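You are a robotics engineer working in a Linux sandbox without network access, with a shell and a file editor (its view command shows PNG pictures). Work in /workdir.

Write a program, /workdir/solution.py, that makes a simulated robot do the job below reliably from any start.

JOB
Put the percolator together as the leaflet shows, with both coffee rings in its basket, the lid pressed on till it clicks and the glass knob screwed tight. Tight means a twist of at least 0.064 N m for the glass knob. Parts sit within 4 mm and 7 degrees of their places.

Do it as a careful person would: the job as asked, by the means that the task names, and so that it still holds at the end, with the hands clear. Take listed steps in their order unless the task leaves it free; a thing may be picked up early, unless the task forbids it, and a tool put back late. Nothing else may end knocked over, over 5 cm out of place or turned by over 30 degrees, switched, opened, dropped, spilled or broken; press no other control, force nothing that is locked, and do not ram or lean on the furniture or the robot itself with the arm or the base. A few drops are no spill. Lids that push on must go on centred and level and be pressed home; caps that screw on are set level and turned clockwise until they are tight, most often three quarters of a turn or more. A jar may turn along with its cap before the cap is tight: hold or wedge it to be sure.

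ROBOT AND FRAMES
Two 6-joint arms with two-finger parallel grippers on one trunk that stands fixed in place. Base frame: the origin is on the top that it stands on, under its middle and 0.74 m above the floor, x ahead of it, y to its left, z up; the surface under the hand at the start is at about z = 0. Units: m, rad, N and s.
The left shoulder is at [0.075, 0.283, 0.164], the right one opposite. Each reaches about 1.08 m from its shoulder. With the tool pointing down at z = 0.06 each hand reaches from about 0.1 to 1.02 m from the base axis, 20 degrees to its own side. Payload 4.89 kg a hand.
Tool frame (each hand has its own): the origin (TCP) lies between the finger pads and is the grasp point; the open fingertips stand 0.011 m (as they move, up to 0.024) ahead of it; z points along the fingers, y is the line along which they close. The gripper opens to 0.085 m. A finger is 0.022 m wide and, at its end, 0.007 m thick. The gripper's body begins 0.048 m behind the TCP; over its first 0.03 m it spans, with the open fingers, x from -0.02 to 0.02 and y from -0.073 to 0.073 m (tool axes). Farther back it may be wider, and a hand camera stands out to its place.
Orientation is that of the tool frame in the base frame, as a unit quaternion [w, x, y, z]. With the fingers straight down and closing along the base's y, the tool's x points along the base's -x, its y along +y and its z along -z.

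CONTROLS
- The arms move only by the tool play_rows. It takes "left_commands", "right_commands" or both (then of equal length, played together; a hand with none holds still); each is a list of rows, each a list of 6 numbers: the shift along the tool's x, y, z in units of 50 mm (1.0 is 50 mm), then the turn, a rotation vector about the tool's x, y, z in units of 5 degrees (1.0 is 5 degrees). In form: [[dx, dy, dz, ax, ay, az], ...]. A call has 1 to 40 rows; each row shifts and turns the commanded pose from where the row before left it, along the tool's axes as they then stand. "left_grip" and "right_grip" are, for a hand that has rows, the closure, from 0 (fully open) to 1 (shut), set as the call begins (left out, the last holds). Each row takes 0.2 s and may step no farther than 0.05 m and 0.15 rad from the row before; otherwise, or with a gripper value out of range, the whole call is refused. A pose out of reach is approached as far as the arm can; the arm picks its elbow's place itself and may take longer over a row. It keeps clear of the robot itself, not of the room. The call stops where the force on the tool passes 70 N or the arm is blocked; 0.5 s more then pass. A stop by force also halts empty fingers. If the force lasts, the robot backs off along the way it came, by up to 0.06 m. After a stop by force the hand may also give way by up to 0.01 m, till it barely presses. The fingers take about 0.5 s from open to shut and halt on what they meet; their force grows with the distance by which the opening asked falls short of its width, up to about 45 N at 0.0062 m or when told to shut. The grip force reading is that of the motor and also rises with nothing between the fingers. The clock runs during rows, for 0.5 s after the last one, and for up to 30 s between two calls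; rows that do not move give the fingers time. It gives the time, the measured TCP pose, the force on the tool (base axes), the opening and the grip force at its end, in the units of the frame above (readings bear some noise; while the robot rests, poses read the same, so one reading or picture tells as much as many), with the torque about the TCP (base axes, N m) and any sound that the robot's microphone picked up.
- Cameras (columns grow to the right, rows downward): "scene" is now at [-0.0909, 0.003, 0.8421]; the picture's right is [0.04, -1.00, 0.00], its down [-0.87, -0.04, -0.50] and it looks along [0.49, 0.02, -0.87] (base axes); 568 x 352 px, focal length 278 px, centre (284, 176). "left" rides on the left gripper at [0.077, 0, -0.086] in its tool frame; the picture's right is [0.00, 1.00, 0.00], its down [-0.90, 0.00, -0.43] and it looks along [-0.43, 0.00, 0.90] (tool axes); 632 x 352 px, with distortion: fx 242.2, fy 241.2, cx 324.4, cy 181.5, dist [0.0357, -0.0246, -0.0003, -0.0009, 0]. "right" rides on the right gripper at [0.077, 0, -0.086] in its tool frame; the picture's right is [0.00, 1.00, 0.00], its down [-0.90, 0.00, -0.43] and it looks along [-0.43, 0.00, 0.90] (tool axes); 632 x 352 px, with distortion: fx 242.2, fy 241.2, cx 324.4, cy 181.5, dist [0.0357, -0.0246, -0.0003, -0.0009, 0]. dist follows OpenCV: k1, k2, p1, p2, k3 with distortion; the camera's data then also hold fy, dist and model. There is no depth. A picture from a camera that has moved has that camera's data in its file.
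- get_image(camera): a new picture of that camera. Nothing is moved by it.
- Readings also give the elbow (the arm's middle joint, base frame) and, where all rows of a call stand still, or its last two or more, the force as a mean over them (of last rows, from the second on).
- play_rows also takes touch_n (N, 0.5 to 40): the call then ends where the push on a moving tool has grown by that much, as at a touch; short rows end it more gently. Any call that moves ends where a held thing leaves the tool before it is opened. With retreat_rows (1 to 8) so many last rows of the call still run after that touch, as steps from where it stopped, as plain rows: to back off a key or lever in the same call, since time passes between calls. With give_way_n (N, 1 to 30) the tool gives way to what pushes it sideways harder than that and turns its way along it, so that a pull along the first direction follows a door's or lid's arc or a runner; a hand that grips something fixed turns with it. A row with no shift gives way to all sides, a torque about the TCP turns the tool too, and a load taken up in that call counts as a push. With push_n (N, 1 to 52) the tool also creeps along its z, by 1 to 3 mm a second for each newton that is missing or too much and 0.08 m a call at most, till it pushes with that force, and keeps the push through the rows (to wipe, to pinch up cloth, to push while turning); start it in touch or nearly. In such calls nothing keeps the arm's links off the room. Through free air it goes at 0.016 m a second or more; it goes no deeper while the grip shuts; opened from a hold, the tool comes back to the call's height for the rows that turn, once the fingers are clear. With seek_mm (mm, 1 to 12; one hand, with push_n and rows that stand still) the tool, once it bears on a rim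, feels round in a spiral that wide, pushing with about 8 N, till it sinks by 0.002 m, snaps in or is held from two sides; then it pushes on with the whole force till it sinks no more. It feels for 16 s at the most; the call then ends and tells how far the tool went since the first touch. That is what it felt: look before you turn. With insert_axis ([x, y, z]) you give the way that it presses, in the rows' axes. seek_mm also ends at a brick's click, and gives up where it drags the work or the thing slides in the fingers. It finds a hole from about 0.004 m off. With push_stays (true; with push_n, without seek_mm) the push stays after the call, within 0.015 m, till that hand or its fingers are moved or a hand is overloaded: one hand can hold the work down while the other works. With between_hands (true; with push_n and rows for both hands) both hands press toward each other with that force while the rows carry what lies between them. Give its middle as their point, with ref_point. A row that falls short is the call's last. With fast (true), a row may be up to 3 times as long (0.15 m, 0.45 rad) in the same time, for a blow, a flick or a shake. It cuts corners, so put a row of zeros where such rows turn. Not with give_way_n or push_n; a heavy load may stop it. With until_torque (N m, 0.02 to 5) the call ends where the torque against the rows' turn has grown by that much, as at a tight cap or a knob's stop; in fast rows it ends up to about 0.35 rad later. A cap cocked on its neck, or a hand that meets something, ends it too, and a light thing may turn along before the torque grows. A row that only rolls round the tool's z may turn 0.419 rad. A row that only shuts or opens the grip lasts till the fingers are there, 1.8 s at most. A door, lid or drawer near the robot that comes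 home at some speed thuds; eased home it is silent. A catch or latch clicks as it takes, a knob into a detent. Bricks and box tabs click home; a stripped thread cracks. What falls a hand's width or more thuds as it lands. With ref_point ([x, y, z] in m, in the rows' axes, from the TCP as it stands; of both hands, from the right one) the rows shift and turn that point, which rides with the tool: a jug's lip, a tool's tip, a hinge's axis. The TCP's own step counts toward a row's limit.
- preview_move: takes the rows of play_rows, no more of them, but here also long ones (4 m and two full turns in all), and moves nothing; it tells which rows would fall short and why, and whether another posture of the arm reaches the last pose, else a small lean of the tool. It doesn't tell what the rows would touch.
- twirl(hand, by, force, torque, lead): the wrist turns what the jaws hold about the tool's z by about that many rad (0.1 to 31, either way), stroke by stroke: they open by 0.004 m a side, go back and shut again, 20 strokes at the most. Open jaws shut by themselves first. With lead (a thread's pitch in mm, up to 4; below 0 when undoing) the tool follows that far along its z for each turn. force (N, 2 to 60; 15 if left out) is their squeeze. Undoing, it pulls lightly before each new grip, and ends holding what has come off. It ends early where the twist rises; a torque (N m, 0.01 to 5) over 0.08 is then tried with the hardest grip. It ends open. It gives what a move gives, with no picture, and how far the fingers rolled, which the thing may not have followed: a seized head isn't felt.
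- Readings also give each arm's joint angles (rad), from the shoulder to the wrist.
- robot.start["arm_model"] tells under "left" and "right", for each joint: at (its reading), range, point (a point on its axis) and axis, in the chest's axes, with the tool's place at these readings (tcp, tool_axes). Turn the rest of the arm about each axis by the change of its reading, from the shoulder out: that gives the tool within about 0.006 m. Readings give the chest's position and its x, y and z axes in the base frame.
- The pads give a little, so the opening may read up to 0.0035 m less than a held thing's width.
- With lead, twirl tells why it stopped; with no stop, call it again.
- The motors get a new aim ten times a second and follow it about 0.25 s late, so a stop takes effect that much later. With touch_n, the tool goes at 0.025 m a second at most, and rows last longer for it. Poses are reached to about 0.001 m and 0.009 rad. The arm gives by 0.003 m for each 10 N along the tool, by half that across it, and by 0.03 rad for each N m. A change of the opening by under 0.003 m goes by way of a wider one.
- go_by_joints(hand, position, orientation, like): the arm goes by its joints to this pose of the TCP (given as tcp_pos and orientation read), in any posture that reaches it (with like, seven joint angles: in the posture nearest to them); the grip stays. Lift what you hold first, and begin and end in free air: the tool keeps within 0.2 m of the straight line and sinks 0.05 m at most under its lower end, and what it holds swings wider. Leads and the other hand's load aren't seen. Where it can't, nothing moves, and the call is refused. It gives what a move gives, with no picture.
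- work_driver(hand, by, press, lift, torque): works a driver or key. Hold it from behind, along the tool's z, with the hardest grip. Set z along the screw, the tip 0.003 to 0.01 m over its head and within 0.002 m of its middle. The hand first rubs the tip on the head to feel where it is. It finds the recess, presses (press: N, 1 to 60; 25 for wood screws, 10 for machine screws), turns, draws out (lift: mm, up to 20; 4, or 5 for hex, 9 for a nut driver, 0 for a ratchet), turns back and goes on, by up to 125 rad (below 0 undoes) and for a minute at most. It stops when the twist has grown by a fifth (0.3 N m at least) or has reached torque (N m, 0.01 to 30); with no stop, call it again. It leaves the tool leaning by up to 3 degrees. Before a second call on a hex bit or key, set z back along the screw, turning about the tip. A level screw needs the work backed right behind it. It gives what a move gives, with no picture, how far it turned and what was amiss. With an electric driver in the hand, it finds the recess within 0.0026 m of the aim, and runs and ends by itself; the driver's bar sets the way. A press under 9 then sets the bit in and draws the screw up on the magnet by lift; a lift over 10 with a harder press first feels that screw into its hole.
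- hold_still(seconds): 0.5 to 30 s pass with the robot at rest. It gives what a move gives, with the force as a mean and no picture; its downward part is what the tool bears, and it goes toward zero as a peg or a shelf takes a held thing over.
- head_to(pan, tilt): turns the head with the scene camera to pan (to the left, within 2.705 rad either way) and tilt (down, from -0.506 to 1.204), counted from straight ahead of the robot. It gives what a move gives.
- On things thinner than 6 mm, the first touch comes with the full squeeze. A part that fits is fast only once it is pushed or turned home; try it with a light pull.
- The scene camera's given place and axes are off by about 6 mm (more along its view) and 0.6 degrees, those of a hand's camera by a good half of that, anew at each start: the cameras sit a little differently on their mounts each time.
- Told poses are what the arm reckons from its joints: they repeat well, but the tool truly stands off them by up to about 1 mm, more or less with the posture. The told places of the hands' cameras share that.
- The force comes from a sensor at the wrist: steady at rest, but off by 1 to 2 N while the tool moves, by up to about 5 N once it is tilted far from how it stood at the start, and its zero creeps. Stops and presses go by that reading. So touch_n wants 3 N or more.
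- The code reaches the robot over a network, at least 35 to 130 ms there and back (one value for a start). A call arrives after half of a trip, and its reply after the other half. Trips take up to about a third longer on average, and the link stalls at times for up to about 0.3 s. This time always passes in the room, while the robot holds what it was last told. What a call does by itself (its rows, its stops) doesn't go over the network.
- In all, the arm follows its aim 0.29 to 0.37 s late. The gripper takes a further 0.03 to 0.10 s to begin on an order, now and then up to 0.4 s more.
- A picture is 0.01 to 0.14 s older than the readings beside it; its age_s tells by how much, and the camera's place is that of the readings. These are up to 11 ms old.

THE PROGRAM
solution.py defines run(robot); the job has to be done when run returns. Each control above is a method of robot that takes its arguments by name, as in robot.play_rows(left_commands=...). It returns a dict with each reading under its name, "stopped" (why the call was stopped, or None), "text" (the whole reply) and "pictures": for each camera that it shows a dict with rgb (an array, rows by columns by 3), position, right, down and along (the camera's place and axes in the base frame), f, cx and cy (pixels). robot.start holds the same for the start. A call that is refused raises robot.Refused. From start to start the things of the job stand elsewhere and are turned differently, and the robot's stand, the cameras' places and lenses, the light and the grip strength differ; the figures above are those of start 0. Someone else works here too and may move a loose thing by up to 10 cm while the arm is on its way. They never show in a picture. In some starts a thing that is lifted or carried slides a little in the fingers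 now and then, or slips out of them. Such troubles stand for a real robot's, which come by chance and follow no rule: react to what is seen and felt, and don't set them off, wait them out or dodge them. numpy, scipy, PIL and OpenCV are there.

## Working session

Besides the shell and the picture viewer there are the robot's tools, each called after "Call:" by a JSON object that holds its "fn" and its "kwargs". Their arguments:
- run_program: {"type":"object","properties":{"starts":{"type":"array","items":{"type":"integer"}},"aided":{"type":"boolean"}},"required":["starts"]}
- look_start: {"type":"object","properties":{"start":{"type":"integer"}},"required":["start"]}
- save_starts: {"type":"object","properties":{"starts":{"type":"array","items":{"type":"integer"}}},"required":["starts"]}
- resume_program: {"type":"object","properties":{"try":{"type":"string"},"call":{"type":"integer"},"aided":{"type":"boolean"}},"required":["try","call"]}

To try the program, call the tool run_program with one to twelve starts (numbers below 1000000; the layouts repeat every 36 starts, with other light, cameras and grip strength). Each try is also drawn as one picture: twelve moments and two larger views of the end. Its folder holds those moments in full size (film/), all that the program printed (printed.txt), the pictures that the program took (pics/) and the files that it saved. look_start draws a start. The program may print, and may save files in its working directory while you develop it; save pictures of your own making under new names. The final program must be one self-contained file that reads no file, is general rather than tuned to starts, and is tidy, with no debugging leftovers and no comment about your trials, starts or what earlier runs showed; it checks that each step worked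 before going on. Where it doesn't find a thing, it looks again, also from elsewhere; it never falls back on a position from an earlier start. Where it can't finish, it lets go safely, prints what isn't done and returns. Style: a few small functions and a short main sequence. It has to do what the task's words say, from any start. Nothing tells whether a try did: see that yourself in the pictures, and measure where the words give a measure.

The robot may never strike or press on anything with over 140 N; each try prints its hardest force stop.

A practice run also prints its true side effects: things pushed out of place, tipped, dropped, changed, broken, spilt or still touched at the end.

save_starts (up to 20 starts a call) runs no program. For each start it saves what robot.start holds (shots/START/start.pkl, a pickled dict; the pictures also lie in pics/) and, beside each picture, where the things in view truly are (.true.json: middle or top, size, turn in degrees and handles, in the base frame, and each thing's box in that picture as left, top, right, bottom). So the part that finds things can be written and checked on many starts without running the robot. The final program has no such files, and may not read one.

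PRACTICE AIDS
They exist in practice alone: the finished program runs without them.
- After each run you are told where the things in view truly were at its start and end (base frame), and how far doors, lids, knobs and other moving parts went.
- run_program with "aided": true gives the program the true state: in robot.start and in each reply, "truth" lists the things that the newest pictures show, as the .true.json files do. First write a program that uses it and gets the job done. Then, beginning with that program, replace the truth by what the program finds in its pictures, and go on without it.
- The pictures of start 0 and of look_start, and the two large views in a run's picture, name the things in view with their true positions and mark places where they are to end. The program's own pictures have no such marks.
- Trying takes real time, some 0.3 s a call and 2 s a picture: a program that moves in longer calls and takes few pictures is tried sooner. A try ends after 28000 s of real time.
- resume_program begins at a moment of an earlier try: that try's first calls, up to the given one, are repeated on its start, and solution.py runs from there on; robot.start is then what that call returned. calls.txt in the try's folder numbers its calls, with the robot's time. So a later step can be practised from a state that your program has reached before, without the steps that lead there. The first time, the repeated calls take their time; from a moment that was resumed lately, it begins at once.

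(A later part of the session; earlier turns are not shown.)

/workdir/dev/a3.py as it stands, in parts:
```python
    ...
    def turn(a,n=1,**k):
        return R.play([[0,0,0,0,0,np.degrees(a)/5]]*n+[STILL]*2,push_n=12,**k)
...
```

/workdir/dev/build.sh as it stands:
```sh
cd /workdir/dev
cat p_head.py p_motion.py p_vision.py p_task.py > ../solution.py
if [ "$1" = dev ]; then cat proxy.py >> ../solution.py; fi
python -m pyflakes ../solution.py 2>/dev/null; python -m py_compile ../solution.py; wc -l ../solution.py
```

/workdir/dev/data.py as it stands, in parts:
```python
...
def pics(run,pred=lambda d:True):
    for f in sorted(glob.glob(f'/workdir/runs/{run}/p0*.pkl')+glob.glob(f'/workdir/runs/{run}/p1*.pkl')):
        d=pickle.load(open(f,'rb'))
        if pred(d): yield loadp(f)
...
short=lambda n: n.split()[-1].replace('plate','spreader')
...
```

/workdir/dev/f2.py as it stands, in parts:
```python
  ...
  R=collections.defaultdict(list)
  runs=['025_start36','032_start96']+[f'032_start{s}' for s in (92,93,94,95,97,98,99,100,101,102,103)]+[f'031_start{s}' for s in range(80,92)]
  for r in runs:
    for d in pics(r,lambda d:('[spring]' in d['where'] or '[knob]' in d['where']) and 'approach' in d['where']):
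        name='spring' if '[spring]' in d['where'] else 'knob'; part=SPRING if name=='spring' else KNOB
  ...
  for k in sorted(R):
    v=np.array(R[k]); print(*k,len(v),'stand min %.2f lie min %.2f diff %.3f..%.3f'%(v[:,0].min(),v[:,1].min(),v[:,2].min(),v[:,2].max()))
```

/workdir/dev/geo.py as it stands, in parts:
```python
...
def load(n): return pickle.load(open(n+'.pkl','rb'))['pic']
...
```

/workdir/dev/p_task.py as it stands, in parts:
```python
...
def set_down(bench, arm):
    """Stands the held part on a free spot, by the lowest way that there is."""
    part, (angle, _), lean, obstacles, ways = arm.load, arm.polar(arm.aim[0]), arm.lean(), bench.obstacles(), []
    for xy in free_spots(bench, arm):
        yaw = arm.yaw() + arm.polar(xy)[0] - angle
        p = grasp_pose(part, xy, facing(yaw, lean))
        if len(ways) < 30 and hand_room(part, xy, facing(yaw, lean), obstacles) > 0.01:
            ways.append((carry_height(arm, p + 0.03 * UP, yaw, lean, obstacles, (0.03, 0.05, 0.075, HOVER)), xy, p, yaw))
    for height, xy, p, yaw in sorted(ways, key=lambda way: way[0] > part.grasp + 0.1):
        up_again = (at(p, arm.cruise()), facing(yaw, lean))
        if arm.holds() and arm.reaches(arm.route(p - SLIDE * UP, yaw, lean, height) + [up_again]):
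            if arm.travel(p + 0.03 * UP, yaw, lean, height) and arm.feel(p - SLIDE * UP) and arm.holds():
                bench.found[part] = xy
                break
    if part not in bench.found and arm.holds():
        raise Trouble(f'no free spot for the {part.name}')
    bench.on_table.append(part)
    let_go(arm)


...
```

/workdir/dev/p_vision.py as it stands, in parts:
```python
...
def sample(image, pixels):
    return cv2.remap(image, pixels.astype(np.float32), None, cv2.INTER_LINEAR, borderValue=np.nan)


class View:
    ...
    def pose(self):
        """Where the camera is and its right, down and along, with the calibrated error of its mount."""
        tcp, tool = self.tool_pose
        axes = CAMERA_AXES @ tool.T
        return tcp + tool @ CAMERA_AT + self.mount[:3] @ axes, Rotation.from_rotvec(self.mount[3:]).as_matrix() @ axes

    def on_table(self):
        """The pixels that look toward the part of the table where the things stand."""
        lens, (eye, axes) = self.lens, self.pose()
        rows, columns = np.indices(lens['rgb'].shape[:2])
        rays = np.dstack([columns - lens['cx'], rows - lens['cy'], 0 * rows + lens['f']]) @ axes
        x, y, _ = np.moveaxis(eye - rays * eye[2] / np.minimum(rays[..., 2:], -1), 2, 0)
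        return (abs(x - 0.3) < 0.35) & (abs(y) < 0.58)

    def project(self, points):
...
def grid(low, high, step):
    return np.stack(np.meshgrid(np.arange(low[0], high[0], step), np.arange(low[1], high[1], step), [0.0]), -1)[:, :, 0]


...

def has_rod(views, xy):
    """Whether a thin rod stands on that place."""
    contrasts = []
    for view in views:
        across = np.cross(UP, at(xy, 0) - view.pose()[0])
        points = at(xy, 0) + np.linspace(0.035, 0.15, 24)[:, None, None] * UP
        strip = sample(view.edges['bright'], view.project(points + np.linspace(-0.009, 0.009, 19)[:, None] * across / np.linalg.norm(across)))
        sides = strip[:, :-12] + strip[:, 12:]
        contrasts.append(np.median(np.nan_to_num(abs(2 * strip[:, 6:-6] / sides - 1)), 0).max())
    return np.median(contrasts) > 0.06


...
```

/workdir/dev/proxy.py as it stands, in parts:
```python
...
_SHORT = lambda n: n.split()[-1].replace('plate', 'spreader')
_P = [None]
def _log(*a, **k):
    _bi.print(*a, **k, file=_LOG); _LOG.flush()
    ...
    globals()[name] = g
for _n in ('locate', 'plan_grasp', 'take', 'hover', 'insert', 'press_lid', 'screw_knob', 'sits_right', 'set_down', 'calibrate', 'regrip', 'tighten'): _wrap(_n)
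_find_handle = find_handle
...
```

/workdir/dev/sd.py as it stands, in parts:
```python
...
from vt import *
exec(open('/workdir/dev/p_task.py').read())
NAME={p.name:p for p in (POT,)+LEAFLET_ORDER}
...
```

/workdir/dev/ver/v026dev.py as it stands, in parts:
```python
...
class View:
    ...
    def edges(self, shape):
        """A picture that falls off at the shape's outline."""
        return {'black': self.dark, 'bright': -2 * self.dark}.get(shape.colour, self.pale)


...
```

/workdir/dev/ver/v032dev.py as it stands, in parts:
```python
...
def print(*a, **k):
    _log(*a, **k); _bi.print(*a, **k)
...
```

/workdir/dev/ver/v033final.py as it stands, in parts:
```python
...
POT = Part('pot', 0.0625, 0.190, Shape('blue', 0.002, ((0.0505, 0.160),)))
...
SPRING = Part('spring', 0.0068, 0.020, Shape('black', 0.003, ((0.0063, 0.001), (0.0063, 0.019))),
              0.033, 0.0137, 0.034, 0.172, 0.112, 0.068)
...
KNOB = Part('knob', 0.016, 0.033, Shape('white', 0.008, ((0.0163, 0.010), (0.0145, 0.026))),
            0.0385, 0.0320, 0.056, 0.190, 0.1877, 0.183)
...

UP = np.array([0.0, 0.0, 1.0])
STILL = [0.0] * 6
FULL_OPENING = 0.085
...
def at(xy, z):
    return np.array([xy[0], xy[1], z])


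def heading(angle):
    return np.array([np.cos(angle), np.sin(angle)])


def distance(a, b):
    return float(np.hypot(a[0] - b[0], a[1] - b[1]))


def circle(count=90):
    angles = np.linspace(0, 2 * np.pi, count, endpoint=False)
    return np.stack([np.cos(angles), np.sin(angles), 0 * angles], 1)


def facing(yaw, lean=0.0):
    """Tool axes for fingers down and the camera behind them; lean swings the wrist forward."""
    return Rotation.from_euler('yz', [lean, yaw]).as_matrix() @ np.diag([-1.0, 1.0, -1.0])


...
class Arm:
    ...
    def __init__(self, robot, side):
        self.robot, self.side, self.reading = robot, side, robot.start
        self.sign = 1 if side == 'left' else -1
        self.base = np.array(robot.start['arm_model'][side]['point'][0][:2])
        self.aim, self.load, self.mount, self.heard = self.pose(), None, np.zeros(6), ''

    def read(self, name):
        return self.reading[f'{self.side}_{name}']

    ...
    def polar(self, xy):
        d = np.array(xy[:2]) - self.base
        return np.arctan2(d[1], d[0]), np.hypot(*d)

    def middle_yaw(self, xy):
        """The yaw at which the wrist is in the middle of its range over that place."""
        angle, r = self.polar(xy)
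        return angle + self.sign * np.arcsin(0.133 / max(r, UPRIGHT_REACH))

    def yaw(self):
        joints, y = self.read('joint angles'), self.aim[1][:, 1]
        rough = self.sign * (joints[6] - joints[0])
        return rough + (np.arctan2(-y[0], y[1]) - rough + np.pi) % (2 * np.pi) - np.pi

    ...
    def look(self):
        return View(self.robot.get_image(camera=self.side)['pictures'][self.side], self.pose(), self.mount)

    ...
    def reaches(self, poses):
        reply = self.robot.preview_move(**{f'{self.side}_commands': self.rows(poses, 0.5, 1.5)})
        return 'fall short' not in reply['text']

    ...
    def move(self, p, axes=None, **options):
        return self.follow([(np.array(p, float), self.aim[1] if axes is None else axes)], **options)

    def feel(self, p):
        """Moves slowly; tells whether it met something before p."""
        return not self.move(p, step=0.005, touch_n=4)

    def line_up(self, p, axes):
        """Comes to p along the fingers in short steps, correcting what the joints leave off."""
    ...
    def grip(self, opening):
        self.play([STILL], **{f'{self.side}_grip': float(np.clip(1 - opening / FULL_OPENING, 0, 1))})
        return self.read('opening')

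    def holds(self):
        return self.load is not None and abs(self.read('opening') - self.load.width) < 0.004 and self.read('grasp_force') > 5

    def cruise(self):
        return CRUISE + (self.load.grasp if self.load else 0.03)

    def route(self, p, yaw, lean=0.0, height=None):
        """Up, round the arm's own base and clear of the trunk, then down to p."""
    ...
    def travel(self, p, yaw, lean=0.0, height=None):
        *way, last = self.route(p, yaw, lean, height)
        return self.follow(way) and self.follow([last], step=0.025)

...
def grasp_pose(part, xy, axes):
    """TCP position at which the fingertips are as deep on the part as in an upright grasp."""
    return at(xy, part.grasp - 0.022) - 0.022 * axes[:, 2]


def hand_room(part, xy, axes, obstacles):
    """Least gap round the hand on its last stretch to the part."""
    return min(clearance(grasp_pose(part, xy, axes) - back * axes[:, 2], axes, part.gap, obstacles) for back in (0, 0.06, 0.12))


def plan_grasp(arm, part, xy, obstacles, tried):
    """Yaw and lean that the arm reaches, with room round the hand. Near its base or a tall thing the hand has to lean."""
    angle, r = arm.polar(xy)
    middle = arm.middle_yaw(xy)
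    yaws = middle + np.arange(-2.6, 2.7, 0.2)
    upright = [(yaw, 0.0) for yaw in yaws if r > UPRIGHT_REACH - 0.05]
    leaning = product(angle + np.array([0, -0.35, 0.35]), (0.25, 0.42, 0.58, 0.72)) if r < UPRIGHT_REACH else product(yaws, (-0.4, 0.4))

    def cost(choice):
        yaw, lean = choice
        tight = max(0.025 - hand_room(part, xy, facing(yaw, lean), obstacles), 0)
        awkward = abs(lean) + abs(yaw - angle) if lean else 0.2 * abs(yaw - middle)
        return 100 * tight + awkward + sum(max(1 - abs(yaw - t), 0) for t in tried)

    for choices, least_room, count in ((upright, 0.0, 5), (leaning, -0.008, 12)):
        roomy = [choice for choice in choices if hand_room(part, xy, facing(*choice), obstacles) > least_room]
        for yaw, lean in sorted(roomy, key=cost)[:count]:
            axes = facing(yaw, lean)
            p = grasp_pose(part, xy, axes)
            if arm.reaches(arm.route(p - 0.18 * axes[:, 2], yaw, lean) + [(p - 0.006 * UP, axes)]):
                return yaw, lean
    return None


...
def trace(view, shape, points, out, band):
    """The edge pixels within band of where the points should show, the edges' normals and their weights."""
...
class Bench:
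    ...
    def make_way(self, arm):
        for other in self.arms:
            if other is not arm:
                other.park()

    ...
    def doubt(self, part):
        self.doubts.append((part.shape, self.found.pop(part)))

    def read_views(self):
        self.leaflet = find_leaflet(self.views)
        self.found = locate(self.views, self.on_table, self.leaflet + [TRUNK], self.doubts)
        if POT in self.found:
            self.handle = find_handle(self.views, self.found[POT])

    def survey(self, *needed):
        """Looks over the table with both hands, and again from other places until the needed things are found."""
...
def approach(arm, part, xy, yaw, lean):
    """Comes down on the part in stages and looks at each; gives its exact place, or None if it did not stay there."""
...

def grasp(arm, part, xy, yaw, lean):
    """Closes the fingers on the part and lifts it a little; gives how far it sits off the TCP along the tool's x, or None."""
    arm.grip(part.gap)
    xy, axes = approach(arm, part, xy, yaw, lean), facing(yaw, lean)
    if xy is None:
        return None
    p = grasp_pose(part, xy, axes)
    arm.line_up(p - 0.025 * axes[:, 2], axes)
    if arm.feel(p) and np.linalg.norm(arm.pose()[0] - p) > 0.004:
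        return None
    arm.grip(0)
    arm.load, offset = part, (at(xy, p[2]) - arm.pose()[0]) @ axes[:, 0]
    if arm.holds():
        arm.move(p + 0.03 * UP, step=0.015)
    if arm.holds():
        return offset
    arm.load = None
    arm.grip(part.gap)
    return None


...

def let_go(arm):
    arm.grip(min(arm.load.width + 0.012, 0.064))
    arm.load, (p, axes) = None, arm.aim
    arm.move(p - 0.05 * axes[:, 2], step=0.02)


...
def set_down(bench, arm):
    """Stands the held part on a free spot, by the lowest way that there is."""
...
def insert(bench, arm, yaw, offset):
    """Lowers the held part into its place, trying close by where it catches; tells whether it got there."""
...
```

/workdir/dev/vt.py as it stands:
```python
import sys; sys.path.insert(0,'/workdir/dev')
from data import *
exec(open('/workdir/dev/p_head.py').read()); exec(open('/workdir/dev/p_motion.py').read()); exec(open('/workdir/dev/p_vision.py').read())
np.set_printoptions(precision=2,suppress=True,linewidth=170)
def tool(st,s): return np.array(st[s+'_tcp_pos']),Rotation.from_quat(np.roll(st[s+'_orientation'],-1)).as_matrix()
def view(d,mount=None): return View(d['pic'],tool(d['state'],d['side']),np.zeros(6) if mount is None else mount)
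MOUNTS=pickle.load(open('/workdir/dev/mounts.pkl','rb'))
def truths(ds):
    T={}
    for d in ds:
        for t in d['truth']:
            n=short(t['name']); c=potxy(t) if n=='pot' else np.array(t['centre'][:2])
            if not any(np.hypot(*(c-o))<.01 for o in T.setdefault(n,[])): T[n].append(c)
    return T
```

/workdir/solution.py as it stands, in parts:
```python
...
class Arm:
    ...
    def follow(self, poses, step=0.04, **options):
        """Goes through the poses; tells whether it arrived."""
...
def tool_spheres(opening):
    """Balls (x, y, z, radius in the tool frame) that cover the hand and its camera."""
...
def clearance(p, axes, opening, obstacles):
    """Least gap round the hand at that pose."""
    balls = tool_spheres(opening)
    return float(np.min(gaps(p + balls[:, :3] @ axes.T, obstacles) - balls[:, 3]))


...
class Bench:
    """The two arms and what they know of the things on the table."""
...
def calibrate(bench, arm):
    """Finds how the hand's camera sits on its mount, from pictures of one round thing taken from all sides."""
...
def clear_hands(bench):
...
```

```bash
cd /workdir; python - <<'EOF'
def sub(f, a, b):
    s = open(f).read(); assert s.count(a) == 1, (f, a, s.count(a)); open(f, 'w').write(s.replace(a, b))
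H, M, V, T = (f'dev/p_{n}.py' for n in ('head', 'motion', 'vision', 'task'))
sub(H, '''
UP = np.array''', '''
# The parts that tip over easily, as convex pieces: circles (radius, height over the part's middle).
PROFILES = {SPRING: [((0.0066, -0.010), (0.0066, 0.010))],
            KNOB: [((0.010, -0.0155), (0.010, 0.0)), ((0.016, -0.009), (0.016, 0.007), (0.0138, 0.013), (0.0085, 0.016))]}

UP = np.array''')
sub(M, "self.aim, self.load, self.mount, self.heard = self.pose(), None, np.zeros(6), ''",
       "self.aim, self.mount, self.heard = self.pose(), np.zeros(6), ''\n        self.load, self.width = None, 0.0")
sub(M, "abs(self.read('opening') - self.load.width)", "abs(self.read('opening') - self.width)")
sub(M, '''def plan_grasp(''', '''def reaches_part(arm, part, xy, yaw, lean):
    axes = facing(yaw, lean)
    p = grasp_pose(part, xy, axes)
    return arm.reaches(arm.route(p - 0.18 * axes[:, 2], yaw, lean) + [(p - 0.006 * UP, axes)])


def plan_grasp(''')
sub(M, '''        for yaw, lean in sorted(roomy, key=cost)[:count]:
            axes = facing(yaw, lean)
            p = grasp_pose(part, xy, axes)
            if arm.reaches(arm.route(p - 0.18 * axes[:, 2], yaw, lean) + [(p - 0.006 * UP, axes)]):
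                return yaw, lean
''', '''        for choice in sorted(roomy, key=cost)[:count]:
            if reaches_part(arm, part, xy, *choice):
                return choice
''')
sub(V, '''def has_rod(''', '''def silhouette(view, part, middle, turn, size, step):
    """The patch of table that the turned part hides from the camera, as a picture centred under the part."""
    eye, mask = view.pose()[0], np.zeros((size, size), np.float32)
    for piece in PROFILES[part]:
        points = middle + turn.apply(np.concatenate([r * circle() + z * UP for r, z in piece]))
        hidden = eye + (points - eye) * eye[2] / (eye[2] - points[:, 2:])
        cv2.fillConvexPoly(mask, cv2.convexHull(np.int32((hidden - middle)[:, :2] / step + size / 2)), 1)
    return cv2.GaussianBlur(mask, (0, 0), 1)


def find_fallen(view, part, xy):
    """The middle of a part that lies on its side near xy and the angle in which its foot points, else None."""
    step, size, reach = 0.0003, 300, 0.015
    places = grid(xy - reach - size * step / 2, xy + reach + size * step / 2, step)
    gy, gx = np.gradient(sample(view.edges[part.shape.colour], view.project(places)))
    gx, gy = np.nan_to_num([gx, gy] / np.sqrt(gx * gx + gy * gy + KK))
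    inflow = -np.gradient(gx, axis=1) - np.gradient(gy, axis=0)

    def fit(height, tilt, angle):
        mask = silhouette(view, part, at(xy, height), Rotation.from_euler('yz', [-tilt, angle]), size, step)
        _, score, _, cell = cv2.minMaxLoc(cv2.matchTemplate(inflow, mask, cv2.TM_CCORR) / np.hypot(*np.gradient(mask)).sum())
        return score, xy - reach + step * np.array(cell), angle

    score, *pose = max((fit(part.radius, np.pi / 2, angle) for angle in np.radians(np.arange(0, 360, 10))), key=lambda fit: fit[0])
    return pose if score > max(0.6, fit(part.height / 2, 0, 0)[0] + 0.02) else None


def has_rod(''')

s = open(T).read()
a, b = s.index('def grasp(arm'), s.index('def let_go(')
s = s[:a] + '''def grasp(arm, part, p, axes, wider=0.0):
    """Closes the fingers on the part at p and lifts it a little; gives how far it sits off the TCP along the tool's x, or None."""
    arm.line_up(p - 0.025 * axes[:, 2], axes)
    if arm.feel(p) and np.linalg.norm(arm.pose()[0] - p) > 0.004:
        return None
    arm.load, arm.width = part, np.clip(arm.grip(0), part.width, part.width + wider)
    offset = (p - arm.pose()[0]) @ axes[:, 0]
    if arm.holds():
        arm.move(p + 0.03 * UP, step=0.015)
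    if arm.holds():
        return offset
    arm.load = None
    arm.grip(part.gap)
    return None


def stand_up(bench, arm, part, xy, foot):
    """Takes a fallen part with the hand leaning toward its top, swings it upright and sets it down.

    From a place too tight for that, it only brings the part to a free spot."""
    angle, middle, obstacles = arm.polar(xy)[0], arm.middle_yaw(xy), bench.obstacles(but=part)
    yaw = middle + np.clip(wrapped(foot - middle), -3.0, 3.0)
    plan = next(((yaw, lean) for lean in (-0.4, -0.2, 0.0)
                 if hand_room(part, xy, facing(yaw, lean), obstacles) > 0.01 and reaches_part(arm, part, xy, yaw, lean)), None)
    yaw, lean = plan or (arm.yaw(), arm.lean())
    axes, low_down = facing(yaw, lean), replace(part, grasp=0.026 + 0.011 * abs(np.sin(lean)))
    p = grasp_pose(low_down, xy - 0.002 * heading(foot), axes)
    if not arm.travel(p - 0.09 * axes[:, 2], yaw, lean) or grasp(arm, part, p, axes, wider=0.012) is None:
        return bench.doubt(part)
    bench.lifted(part)
    if plan:
        arm.travel(at(arm.base + 0.4 * heading(angle), arm.cruise()), angle, min(lean + np.pi / 2, 1.25))
    return set_down(bench, arm)


def take(bench, part, tried):
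    """Picks the part up with the nearest arm that can; gives the arm and the part's offset in its fingers, or None."""
    if part not in bench.found or POT not in bench.found:
        bench.survey(POT, part)
    xy, offset = bench.found[part], None
    for arm in sorted(bench.arms, key=lambda arm: (arm is bench.helper, distance(arm.base, xy))):
        bench.make_way(arm)
        plan = plan_grasp(arm, part, xy, bench.obstacles(but=part), tried)
        if plan:
            tried.append(plan[0])
            exact, axes = approach(arm, part, xy, *plan), facing(*plan)
            fallen = part in PROFILES and find_fallen(arm.look(), part, xy if exact is None else exact)
            if fallen:
                return stand_up(bench, arm, part, *fallen)
            if exact is not None:
                offset = grasp(arm, part, grasp_pose(part, exact, axes), axes)
            break
    if offset is None:
        return bench.doubt(part)
    bench.lifted(part)
    return arm, offset


''' + s[b:]
open(T, 'w').write(s)
sub(T, '''    axes = facing(yaw, lean)
    for back, slack in''', '''    axes = facing(yaw, lean)
    arm.grip(part.gap)
    for back, slack in''')
sub(T, "arm.grip(min(arm.load.width + 0.012, 0.064))", "arm.grip(min(arm.width + 0.012, 0.064))")
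sub(T, '''    def read_views(self):''', '''    def lifted(self, part):
        self.on_table.remove(part)
        del self.found[part]

    def read_views(self):''')
sub(H, '''def distance(a, b):''', '''def wrapped(angle):
    return (angle + np.pi) % (2 * np.pi) - np.pi


def distance(a, b):''')
sub(M, "rough + (np.arctan2(-y[0], y[1]) - rough + np.pi) % (2 * np.pi) - np.pi", "rough + wrapped(np.arctan2(-y[0], y[1]) - rough)")
EOF
cat > dev/f5.py <<'EOF'
import sys,time,collections,inspect; sys.path.insert(0,'/workdir/dev')
from vt import *
src=open('/workdir/dev/p_vision.py').read(); src=src[src.index('def find_fallen'):src.index('def has_rod')]
exec(src[:src.index('    return pose if')].replace('find_fallen','ff')+'    return score, fit(part.height / 2, 0, 0)[0], pose\n')
R=collections.defaultdict(list)
for r in sys.argv[2:] or ['025_start36','032_*','031_*']:
    for d in pics(r,lambda d:('[spring]' in d['where'] or '[knob]' in d['where']) and ('approach' in d['where'] or 'take>look' in d['where'])):
        name='spring' if '[spring]' in d['where'] else 'knob'; part=SPRING if name=='spring' else KNOB
        t=[t for t in d['truth'] if short(t['name'])==name]
        if not t: continue
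        t=t[0]; v=view(d,d.get('mount')); xy=np.array(t['centre'][:2]); z=v.tool_pose[0][2]
        if distance(xy,v.tool_pose[0])>.15: continue
        stage='far' if z>.15 else 'mid' if z>.095 else 'near'
        for KK in eval(sys.argv[1]):
            lie,st,(p,a)=ff(v,part,xy+[.003,-.002])
            e=np.degrees(wrapped((a-np.radians(t['yaw']+90))*(2 if name=='spring' else 1)))/(2 if name=='spring' else 1)
            R[name,t['tilt']>45,stage,KK].append((st,lie,lie-st,abs(e),1000*distance(p,xy)))
for k in sorted(R):
    v=np.array(R[k]); print(*k,len(v),'stand min %.2f lie min %.2f diff %.3f..%.3f'%(v[:,0].min(),v[:,1].min(),v[:,2].min(),v[:,2].max()),*(['ang',np.sort(v[:,3])[-3:],'pos %.1f'%v[:,4].max()] if k[1] else []))
EOF
time python dev/f5.py "(1,4,16)" | grep -v far
```

```text
knob False mid 1 30 stand min 0.78 lie min 0.62 diff -0.188..-0.039
knob False mid 4 30 stand min 0.57 lie min 0.45 diff -0.220..-0.059
knob False mid 16 30 stand min 0.36 lie min 0.29 diff -0.203..-0.061
knob False near 1 30 stand min 0.91 lie min 0.71 diff -0.211..-0.022
knob False near 4 30 stand min 0.77 lie min 0.58 diff -0.219..-0.038
knob False near 16 30 stand min 0.54 lie min 0.42 diff -0.222..-0.042
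knob True mid 1 1 stand min 0.91 lie min 0.92 diff 0.014..0.014 ang [3.] pos 1.2
knob True mid 4 1 stand min 0.79 lie min 0.82 diff 0.027..0.027 ang [3.] pos 1.2
knob True mid 16 1 stand min 0.58 lie min 0.62 diff 0.036..0.036 ang [3.] pos 1.3
knob True near 1 1 stand min 0.89 lie min 0.95 diff 0.059..0.059 ang [3.] pos 1.0
knob True near 4 1 stand min 0.78 lie min 0.88 diff 0.106..0.106 ang [3.] pos 1.3
knob True near 16 1 stand min 0.59 lie min 0.72 diff 0.133..0.133 ang [3.] pos 1.3
spring False mid 1 39 stand min 0.86 lie min 0.56 diff -0.384..0.015
spring False mid 4 39 stand min 0.66 lie min 0.41 diff -0.389..0.035
spring False mid 16 39 stand min 0.42 lie min 0.25 diff -0.333..0.058
spring False near 1 39 stand min 0.85 lie min 0.54 diff -0.371..0.013
spring False near 4 39 stand min 0.67 lie min 0.44 diff -0.356..0.038
spring False near 16 39 stand min 0.43 lie min 0.31 diff -0.330..0.061
spring True mid 1 6 stand min 0.62 lie min 0.86 diff 0.143..0.289 ang [1. 3. 5.] pos 1.3
spring True mid 4 6 stand min 0.47 lie min 0.71 diff 0.144..0.329 ang [1. 3. 5.] pos 1.3
spring True mid 16 6 stand min 0.31 lie min 0.49 diff 0.131..0.279 ang [1. 3. 5.] pos 1.3
spring True near 1 5 stand min 0.51 lie min 0.85 diff 0.116..0.386 ang [1. 3. 5.] pos 1.0
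spring True near 4 5 stand min 0.38 lie min 0.71 diff 0.121..0.385 ang [1. 3. 5.] pos 1.0
spring True near 16 5 stand min 0.27 lie min 0.50 diff 0.095..0.282 ang [1. 3. 5.] pos 1.3
real	2m13.612s
user	2m10.723s
sys	0m1.888s
```

```bash
cd /workdir; sed -i 's/gy \* gy + KK))/gy * gy + 4))/; s/score > max(0.6, fit(part.height \/ 2, 0, 0)\[0\] + 0.02)/score > max(0.5, fit(part.height \/ 2, 0, 0)[0] + 0.06)/' dev/p_vision.py
sed -i "s/'regrip', 'tighten'): _wrap/'regrip', 'tighten', 'find_fallen', 'stand_up'): _wrap/" dev/proxy.py
cat > dev/tip.py <<'EOF'


def _state(name):
    r = _P[0].get_image(camera='left') if False else _P[0].last
    t = [t for t in r.get('truth') or [] if _SHORT(t['name']) == name]
    return (t[0]['centre'], t[0]['yaw'], t[0]['tilt']) if t else None
def _tip(bench, part, rng):
    xy = bench.found[part]
    for arm in sorted(bench.arms, key=lambda arm: distance(arm.base, xy)):
        bench.make_way(arm); plan = plan_grasp(arm, part, xy, bench.obstacles(but=part), [])
        if plan: break
    xy = approach(arm, part, xy, *plan); axes = facing(*plan); arm.grip(0)
    z = 0.025 if part is KNOB else 0.015
    for _ in range(20):
        d = heading(rng.uniform(0, 2 * np.pi))
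        tip = lambda s, z: at(xy + s * d, z) - 0.024 * axes[:, 2]
        if arm.reaches([(tip(-0.04, 0.07), axes), (tip(-0.04, z), axes), (tip(0.012, z), axes)]): break
    arm.move(tip(0, 0.07)); arm.move(tip(-0.04, 0.07)); arm.feel(tip(-0.04, z)); arm.move(tip(0.0, z), step=0.02); arm.move(tip(0, 0.09))
    del bench.found[part]
    _log('TIPPED', part.name, _state(part.name))
def _run(robot):
    bench = Bench(robot); rng = np.random.default_rng(int(1e4 * abs(robot.start['left_tcp_pos'][0])))
    bench.survey(POT)
    for arm in bench.arms: calibrate(bench, arm)
    bench.read_views()
    for part in (SPRING, KNOB, SPRING, KNOB):
        try:
            if part not in bench.found: bench.survey(part)
            _tip(bench, part, rng); tried = []
            for k in range(6):
                taken = take(bench, part, tried)
                _log('AFTER TAKE', k, part.name, bool(taken), _state(part.name))
                if taken:
                    set_down(bench, taken[0]); _log('DONE', part.name, k, _state(part.name)); break
        except Trouble as e: _log('Stopped', e)
    clear_hands(bench)
EOF
sh dev/build.sh dev; cat dev/tip.py >> solution.py
```

```text
1007 ../solution.py
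```

Call:
{"fn": "run_program", "kwargs": {"starts": [96,36,20,26], "aided": true}}

```text
start 96: the program ran to its end; ended at 338 s after 216 calls; force stops 0; side effects: none; picture: runs/035_start96/film.png
truly, at the start (base frame, m): percolator pot middle [0.348, 0.074, 0.08], turned 167.0 degrees; pump stem middle [0.18, 0.085, 0.084], turned 87.0 degrees; basket spring middle [0.359, 0.235, 0.01], turned -23.0 degrees; coffee basket middle [0.469, 0.399, 0.027], turned 172.0 degrees; coffee filter ring middle [0.29, 0.229, 0.011], turned 58.0 degrees; coffee filter ring middle [0.358, 0.46, 0.011], turned -114.0 degrees; spreader plate middle [0.12, -0.055, 0.011], turned 24.0 degrees; percolator lid middle [0.344, -0.199, 0.019], turned 98.0 degrees; glass knob middle [0.052, -0.243, 0.016], turned 67.0 degrees; percolator leaflet middle [0.579, 0.021, 0.133], turned -89.0 degrees
truly, at the end (base frame, m): percolator pot middle [0.348, 0.074, 0.08], turned 167.0 degrees; basket spring middle [0.181, -0.108, 0.01], turned -167.0 degrees; coffee basket middle [0.469, 0.399, 0.027], turned 172.0 degrees; coffee filter ring middle [0.29, 0.229, 0.011], turned 58.0 degrees; coffee filter ring middle [0.358, 0.46, 0.011], turned -114.0 degrees; spreader plate middle [0.12, -0.055, 0.011], turned 24.0 degrees; percolator lid middle [0.344, -0.199, 0.019], turned 98.0 degrees; glass knob middle [0.052, -0.243, 0.016], turned 67.0 degrees; percolator leaflet middle [0.579, 0.021, 0.133], turned -89.0 degrees
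The left hand is not clear: the left arm cannot get out of the way

start 36: the program ran to its end; ended at 705 s after 384 calls; force stops 0; side effects: none; picture: runs/035_start36/film.png
truly, at the start (base frame, m): percolator pot middle [0.324, 0.0, 0.08], turned 176.0 degrees; pump stem middle [0.236, 0.218, 0.084], turned -51.0 degrees; basket spring middle [0.3, 0.338, 0.01], turned -118.0 degrees; coffee basket middle [0.526, 0.391, 0.027], turned 126.0 degrees; coffee filter ring middle [0.379, 0.289, 0.011], turned -6.0 degrees; coffee filter ring middle [0.363, 0.408, 0.011], turned 131.0 degrees; spreader plate middle [0.233, -0.173, 0.011], turned 100.0 degrees; percolator lid middle [0.353, -0.285, 0.019], turned -84.0 degrees; glass knob middle [0.486, -0.155, 0.016], turned -150.0 degrees; percolator leaflet middle [0.65, 0.0, 0.133], turned -84.0 degrees
truly, at the end (base frame, m):

start 20: the program ran to its end; ended at 654 s after 379 calls; force stops 0; side effects: none; picture: runs/035_start20/film.png
truly, at the start (base frame, m): percolator pot middle [0.272, -0.13, 0.08], turned -168.0 degrees; pump stem middle [0.353, 0.103, 0.084], turned 167.0 degrees; basket spring middle [0.261, 0.281, 0.01], turned -12.0 degrees; coffee basket middle [0.16, 0.144, 0.027], turned 119.0 degrees; coffee filter ring middle [0.454, 0.183, 0.011], turned 11.0 degrees; coffee filter ring middle [0.341, 0.23, 0.011], turned 40.0 degrees; spreader plate middle [0.45, -0.112, 0.011], turned 153.0 degrees; percolator lid middle [0.357, -0.451, 0.019], turned 166.0 degrees; glass knob middle [0.223, -0.328, 0.016], turned -9.0 degrees; percolator leaflet middle [0.653, 0.025, 0.133], turned -92.0 degrees
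truly, at the end (base frame, m): percolator pot middle [0.272, -0.13, 0.08], turned -168.0 degrees; pump stem middle [0.353, 0.103, 0.084], turned 167.0 degrees; basket spring middle [0.36, 0.44, 0.01], turned 7.0 degrees; coffee basket middle [0.16, 0.144, 0.027], turned 119.0 degrees; coffee filter ring middle [0.454, 0.183, 0.011], turned 11.0 degrees; coffee filter ring middle [0.341, 0.23, 0.011], turned 40.0 degrees; spreader plate middle [0.45, -0.112, 0.011], turned 153.0 degrees; percolator lid middle [0.357, -0.451, 0.019], turned 166.0 degrees; glass knob middle [0.34, -0.299, 0.016], turned 9.0 degrees

start 26: the program ran to its end; ended at 851 s after 462 calls; force stops 0; side effects: none; picture: runs/035_start26/film.png
truly, at the start (base frame, m): percolator pot middle [0.31, -0.045, 0.08], turned -142.0 degrees; pump stem middle [0.303, 0.158, 0.084], turned 87.0 degrees; coffee basket middle [0.412, 0.125, 0.027], turned 92.0 degrees; coffee filter ring middle [0.192, 0.118, 0.011], turned 174.0 degrees; coffee filter ring middle [0.084, 0.214, 0.011], turned 173.0 degrees; spreader plate middle [0.105, -0.166, 0.011], turned 120.0 degrees; percolator lid middle [0.346, -0.283, 0.019], turned -116.0 degrees; glass knob middle [0.249, -0.398, 0.016], turned -42.0 degrees; percolator leaflet middle [0.602, -0.055, 0.133], turned -87.0 degrees
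truly, at the end (base frame, m): percolator pot middle [0.31, -0.045, 0.08], turned -142.0 degrees; pump stem middle [0.303, 0.158, 0.084], turned 87.0 degrees; basket spring middle [0.44, 0.32, 0.01], turned 168.0 degrees; coffee basket middle [0.412, 0.125, 0.027], turned 92.0 degrees; coffee filter ring middle [0.192, 0.118, 0.011], turned 174.0 degrees; coffee filter ring middle [0.084, 0.214, 0.011], turned 173.0 degrees; spreader plate middle [0.105, -0.166, 0.011], turned 120.0 degrees; percolator lid middle [0.346, -0.283, 0.019], turned -116.0 degrees; glass knob middle [0.361, -0.42, 0.016], turned -44.0 degrees; percolator leaflet middle [0.602, -0.055, 0.133], turned -87.0 degrees
```

```bash
cd /workdir; for d in $(ls -d runs/035_*); do echo $d; grep -E "TIPPED|AFTER|DONE|Stopped|Error|find_fallen.*\(|passed|blocked" $d/log.txt | cut -c1-120; done
```

```text
runs/035_start20
TIPPED spring ([0.258, 0.264, 0.01], -11.0, 0)
AFTER TAKE 0 spring True ([0.258, 0.264, 0.04], -9.0, 0)
DONE spring 0 ([0.34, 0.32, 0.01], 10.0, 0)
TIPPED knob ([0.218, -0.351, 0.016], -4.0, 0)
AFTER TAKE 0 knob True ([0.217, -0.351, 0.046], -4.0, 0)
DONE knob 0 ([0.339, -0.32, 0.016], -8.0, 0)
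TIPPED spring ([0.319, 0.315, 0.006], 10.0, 90)
#273 find_fallen spring -> ([0.3192, 0.3153], 0.1745)
AFTER TAKE 0 spring False ([0.366, 0.44, 0.01], 2.0, 0)
AFTER TAKE 1 spring True ([0.366, 0.44, 0.041], 7.0, 0)
DONE spring 1 ([0.36, 0.44, 0.01], 7.0, 0)
TIPPED knob ([0.347, -0.3, 0.016], 8.0, 0)
AFTER TAKE 0 knob True ([0.347, -0.3, 0.046], 9.0, 0)
DONE knob 0 ([0.34, -0.299, 0.016], 9.0, 0)
runs/035_start26
TIPPED spring ([0.272, 0.341, 0.006], 26.0, 90)
#154 find_fallen spring -> ([0.2722, 0.3405], 2.094)
   #168 t=284.4 _run>take>stand_up>set_down>travel [0.469, 0.2896, 0.1394] w=0.0125  the arm was blocked; the commanded 
   #174 t=292.8 _run>take>stand_up>set_down>let_go>move [0.4543, 0.3115, 0.0294] w=0.0257  the arm was blocked (hand on 
AFTER TAKE 0 spring False ([0.447, 0.318, 0.01], -151.0, 0)
AFTER TAKE 1 spring True ([0.447, 0.318, 0.041], -150.0, 0)
DONE spring 1 ([0.44, 0.32, 0.01], -150.0, 0)
TIPPED knob ([0.227, -0.406, 0.016], -42.0, 0)
AFTER TAKE 0 knob True ([0.227, -0.406, 0.046], -42.0, 0)
DONE knob 0 ([0.36, -0.42, 0.016], -47.0, 0)
TIPPED spring ([0.425, 0.311, 0.006], 29.0, 90)
#309 find_fallen spring -> ([0.4245, 0.3117], 0.5236)
   #327 t=574.0 _run>take>stand_up>set_down>let_go>move [0.4662, 0.3122, 0.0297] w=0.0257  the arm was blocked (hand on 
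AFTER TAKE 0 spring False ([0.443, 0.32, 0.01], 166.0, 0)
   #330 t=576.4 _run>take>approach>travel [0.4662, 0.312, 0.0862] w=0.0343  the arm was blocked; the commanded pose is n
AFTER TAKE 1 spring False ([0.443, 0.32, 0.01], 166.0, 0)
AFTER TAKE 2 spring False ([0.443, 0.32, 0.01], 166.0, 0)
AFTER TAKE 3 spring True ([0.443, 0.32, 0.04], 167.0, 0)
DONE spring 3 ([0.44, 0.32, 0.01], 168.0, 0)
TIPPED knob ([0.336, -0.408, 0.016], -42.0, 0)
AFTER TAKE 0 knob True ([0.336, -0.408, 0.046], -42.0, 0)
DONE knob 0 ([0.361, -0.42, 0.016], -44.0, 0)
runs/035_start36
TIPPED spring ([0.283, 0.347, 0.006], -119.0, 90)
#147 find_fallen spring -> ([0.2828, 0.3477], 2.618)
AFTER TAKE 0 spring False ([0.16, 0.001, 0.01], 13.0, 180)
AFTER TAKE 1 spring True ([0.16, 0.0, 0.04], 13.0, 180)
DONE spring 1 ([0.16, -0.1, 0.01], 11.0, 180)
TIPPED knob ([0.46, -0.152, 0.016], -147.0, 0)
AFTER TAKE 0 knob True ([0.46, -0.151, 0.047], -147.0, 0)
DONE knob 0 ([0.46, -0.159, 0.016], -148.0, 0)
TIPPED spring ([0.149, -0.094, 0.01], 4.0, 180)
AFTER TAKE 0 spring True ([0.149, -0.095, 0.041], 5.0, 179)
DONE spring 0 None
TIPPED knob None
AFTER TAKE 0 knob True None
DONE knob 0 None
runs/035_start96
TIPPED spring ([0.366, 0.218, 0.006], 20.0, 90)
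#144 find_fallen spring -> ([0.3657, 0.2185], 1.92)
AFTER TAKE 0 spring False ([0.37, 0.247, 0.006], 60.0, 90)
#169 find_fallen spring -> ([0.37, 0.2472], 2.618)
AFTER TAKE 1 spring False ([0.181, -0.108, 0.01], -167.0, 0)
Stopped the left arm cannot get out of the way
Stopped the left arm cannot get out of the way
Stopped the left arm cannot get out of the way
Stopped the left arm cannot get out of the way
```

```bash
cd /workdir; python - <<'EOF'
import pickle
for run,a,b in (('035_start26',165,175),('035_start26',323,331),('035_start96',154,162),('035_start96',179,215)):
    print(run)
    for e in pickle.load(open(f'runs/{run}/trace.pkl','rb')):
        if a<=e['n']<=b:
            r=e['r']; s=e['side']; print(e['n'],e['where'][-24:],s[0],r[s+'_tcp_pos'],r[s+'_ft_force'],r[s+'_opening'],r[s+'_joint angles'],(r['stopped'] or '').split('): ')[-1][:48])
EOF
```

```text
035_start26
165 run>take>stand_up>travel l [0.4357, 0.2798, 0.3179] [-0.3, -0.7, 0.9] 0.0125 [0.145, 0.478, 0.0, 1.227, 0.461, 1.777, -0.066] 
166 run>take>stand_up>travel l [0.4355, 0.2799, 0.3179] [-0.1, -0.7, 1.4] 0.0125 [0.145, 0.478, 0.0, 1.227, 0.463, 1.775, -0.066] 
168 stand_up>set_down>travel l [0.469, 0.2896, 0.1394] [0.7, -1.7, 2.5] 0.0125 [0.105, 0.682, 0.0, 1.377, 0.81, 1.766, -0.066] the arm was blocked; the commanded pose is now t
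170 stand_up>set_down>travel l [0.46, 0.3143, 0.0633] [0.9, -0.5, 1.5] 0.0125 [0.056, 0.752, 0.0, 1.484, 0.984, 1.782, -0.07] 
171 stand_up>set_down>travel l [0.4604, 0.3145, 0.0485] [0.9, -1.4, 1.9] 0.0125 [0.056, 0.773, 0.0, 1.489, 1.012, 1.782, -0.07] 
172 nd_up>set_down>feel>move l [0.4604, 0.3143, 0.0251] [0.4, -1.3, 2.9] 0.0125 [0.056, 0.81, 0.0, 1.494, 1.054, 1.782, -0.07] the force on the tool changed by as much as was 
173 _up>set_down>let_go>grip l [0.4605, 0.3143, 0.0249] [0.1, -1.3, 1.9] 0.0257 [0.056, 0.81, 0.0, 1.494, 1.054, 1.782, -0.07] 
174 _up>set_down>let_go>move l [0.4543, 0.3115, 0.0294] [1.1, -1.4, 1.4] 0.0257 [0.059, 0.799, 0.0, 1.508, 1.049, 1.777, -0.068] the arm was blocked (hand on something outside);
035_start26
323 stand_up>set_down>travel l [0.4608, 0.3153, 0.063] [1.3, -1.5, 2.2] 0.0127 [0.047, 0.744, 0.0, 1.491, 0.998, 1.773, -0.073] 
324 stand_up>set_down>travel l [0.4609, 0.3155, 0.0477] [0.8, -1.1, 2.3] 0.0127 [0.047, 0.766, 0.0, 1.496, 1.026, 1.773, -0.073] 
325 nd_up>set_down>feel>move l [0.4612, 0.3153, 0.0237] [0.6, -1.4, 1.7] 0.0127 [0.047, 0.803, 0.0, 1.503, 1.07, 1.773, -0.073] the force on the tool changed by as much as was 
326 _up>set_down>let_go>grip l [0.4612, 0.3153, 0.0235] [0.4, -1.1, 1.8] 0.0257 [0.047, 0.805, 0.0, 1.503, 1.07, 1.773, -0.073] 
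327 _up>set_down>let_go>move l [0.4662, 0.3122, 0.0297] [0.3, -1.9, 1.6] 0.0257 [0.051, 0.812, 0.0, 1.473, 1.037, 1.766, -0.073] the arm was blocked (hand on something outside);
329 _run>take>approach>grip l [0.4661, 0.3121, 0.0287] [0.7, -2.1, 1.5] 0.0343 [0.051, 0.813, 0.0, 1.473, 1.038, 1.766, -0.073] 
330 run>take>approach>travel l [0.4662, 0.312, 0.0862] [0.7, -1.0, 1.4] 0.0343 [0.051, 0.728, 0.0, 1.452, 0.935, 1.766, -0.073] the arm was blocked; the commanded pose is now t
035_start96
155 stand_up>set_down>travel l [0.3802, 0.24, 0.063] [-0.8, -0.3, 0.4] 0.0134 [0.138, -0.07, 0.0, 2.447, 2.377, 1.569, -0.398] 
156 stand_up>set_down>travel l [0.3802, 0.24, 0.063] [-0.8, -0.2, 0.4] 0.0134 [0.138, -0.07, 0.0, 2.447, 2.377, 1.569, -0.398] 
157 nd_up>set_down>feel>move l [0.3808, 0.2395, 0.0241] [-0.2, 0.7, 1.1] 0.0131 [0.138, 0.045, 0.0, 2.491, 2.536, 1.569, -0.396] the force on the tool changed by as much as was 
158 _up>set_down>let_go>grip l [0.3808, 0.2395, 0.0241] [-0.1, 0.4, 0.2] 0.0259 [0.138, 0.045, 0.0, 2.491, 2.538, 1.569, -0.396] 
159 _up>set_down>let_go>move l [0.3806, 0.2397, 0.0738] [0.3, 0.4, -0.7] 0.0259 [0.138, -0.096, 0.0, 2.429, 2.335, 1.569, -0.396] 
161 _run>take>approach>grip l [0.3806, 0.2397, 0.0737] [-0.1, 0.5, -0.7] 0.0339 [0.138, -0.096, 0.0, 2.429, 2.335, 1.569, -0.396] 
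162 run>take>approach>travel l [0.3804, 0.2405, 0.3147] [0.6, 0.6, 0.0] 0.0339 [0.138, -0.361, 0.0, 1.944, 1.583, 1.571, 0.597] 
035_start96
179 take>stand_up>grasp>move l [0.372, 0.2456, 0.0557] [-0.4, 0.0, -0.5] 0.0128 [0.124, -0.075, 0.0, 2.477, 2.395, 1.567, 2.747] 
180 run>take>stand_up>travel l [0.411, 0.2257, 0.3173] [0.6, 1.0, 0.5] 0.0125 [0.29, 0.48, 0.0, 1.227, 0.461, 1.772, -0.073] 
181 run>take>stand_up>travel l [0.411, 0.2257, 0.3174] [0.8, 1.2, 0.8] 0.0125 [0.29, 0.48, 0.0, 1.227, 0.461, 1.772, -0.073] 
207 stand_up>set_down>travel l [0.1865, -0.1197, 0.2545] [1.9, 0.6, 2.3] 0.0125 [1.168, 0.962, 0.0, 0.56, 0.279, 1.731, -0.058] 
208 stand_up>set_down>travel l [0.184, -0.1212, 0.0475] [1.1, -0.4, 2.6] 0.0125 [1.171, 1.086, 0.0, 0.859, 0.702, 1.728, -0.056] 
209 nd_up>set_down>feel>move l [0.1839, -0.1214, 0.0229] [1.3, 0.0, -0.2] 0.0125 [1.173, 1.11, 0.0, 0.873, 0.749, 1.73, -0.056] the force on the tool changed by as much as was 
210 _up>set_down>let_go>grip l [0.1841, -0.1215, 0.0234] [0.8, 0.6, 4.2] 0.0256 [1.173, 1.114, 0.0, 0.866, 0.738, 1.73, -0.054] 
211 _up>set_down>let_go>move l [0.1948, -0.1672, 0.039] [1.1, 0.7, 2.2] 0.0256 [1.182, 1.269, 0.0, 0.508, 0.531, 1.721, -0.052] 
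212 _run>take>make_way>park l [0.1946, -0.1672, 0.0801] [1.0, 0.6, 2.2] 0.0256 [1.182, 1.234, 0.0, 0.473, 0.461, 1.721, -0.052] 
213 _run>_tip>make_way>park l [0.1946, -0.1671, 0.0799] [1.1, 0.0, 2.0] 0.0256 [1.182, 1.236, 0.0, 0.471, 0.459, 1.721, -0.052] 
214 _run>_tip>make_way>park l [0.1946, -0.1671, 0.0799] [0.9, 0.3, 2.4] 0.0256 [1.182, 1.236, 0.0, 0.471, 0.459, 1.721, -0.052] 
215 _run>_tip>make_way>park l [0.1946, -0.1671, 0.0799] [1.0, 0.4, 2.3] 0.0256 [1.182, 1.236, 0.0, 0.471, 0.459, 1.721, -0.052] 
```

View /workdir/runs/035_start96/film.png

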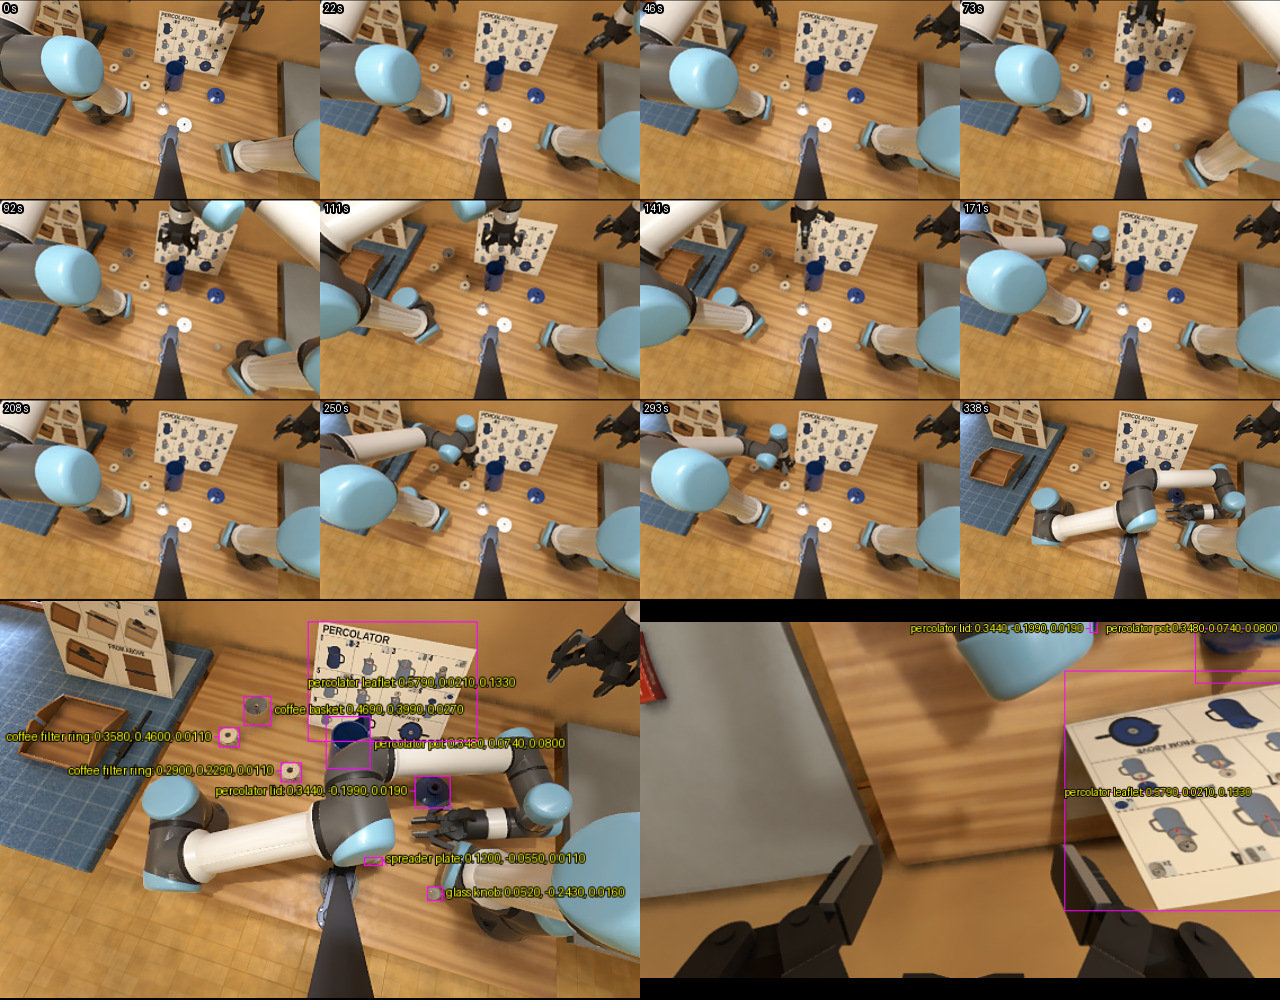

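```bash
cd /workdir; python - <<'EOF'
def sub(f, a, b):
    s = open(f).read(); assert s.count(a) == 1, (f, a, s.count(a)); open(f, 'w').write(s.replace(a, b))
T='dev/p_task.py'
sub(T, '''        p = grasp_pose(part, xy, facing(yaw, lean))
        if len(ways) < 30 and hand_room(part, xy, facing(yaw, lean), obstacles) > 0.01:''',
'''        p, wrist_out = grasp_pose(part, xy, facing(yaw, lean)), arm.polar(xy)[1] + 0.3 * np.sin(lean)
        if len(ways) < 30 and (lean < 0.1 or wrist_out < 0.62) and hand_room(part, xy, facing(yaw, lean), obstacles) > 0.01:''')
sub(T, "arm.base + 0.4 * heading(angle)", "arm.base + 0.3 * heading(angle)")
s=open('dev/tip.py').read()
a,b=s.index("    xy = approach("),s.index("    del bench.found[part]")
s=s[:a]+'''    xy = approach(arm, part, xy, *plan); axes = facing(*plan); p = grasp_pose(part, xy, axes)
    grasp(arm, part, p, axes); c = at(xy, 0.015)
    for _ in range(40):
        R = Rotation.from_rotvec(0.85 * at(heading(rng.uniform(0, 2 * np.pi)), 0)).as_matrix()
        q, ax = c + R @ (p - c) + 0.02 * UP, R @ axes
        balls = tool_spheres(0.05); low = ((q + balls[:, :3] @ ax.T)[:, 2] - balls[:, 3]).min()
        if low > 0 and (q - 0.3 * ax[:, 2])[0] < 0.66 and clearance(q, ax, 0.05, bench.obstacles(but=part)) > 0.02 and arm.reaches([(q, ax), (q + 0.06 * UP, ax), (p + 0.1 * UP, axes)]): break
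    else: q, ax = p, axes
    arm.move(q, ax); arm.grip(part.width + 0.02); arm.load = None; arm.follow([(q + 0.06 * UP, ax), (p + 0.1 * UP, axes)])
'''+s[b:]
s=s.replace("(SPRING, KNOB, SPRING, KNOB)","(KNOB, SPRING, KNOB, SPRING)").replace("    for part in (KNOB, SPRING, KNOB","    for part in (KNOB, SPRING, KNOB")
open('dev/tip.py','w').write(s)
EOF
sh dev/build.sh dev; cat dev/tip.py >> solution.py
```

```text
1007 ../solution.py
```

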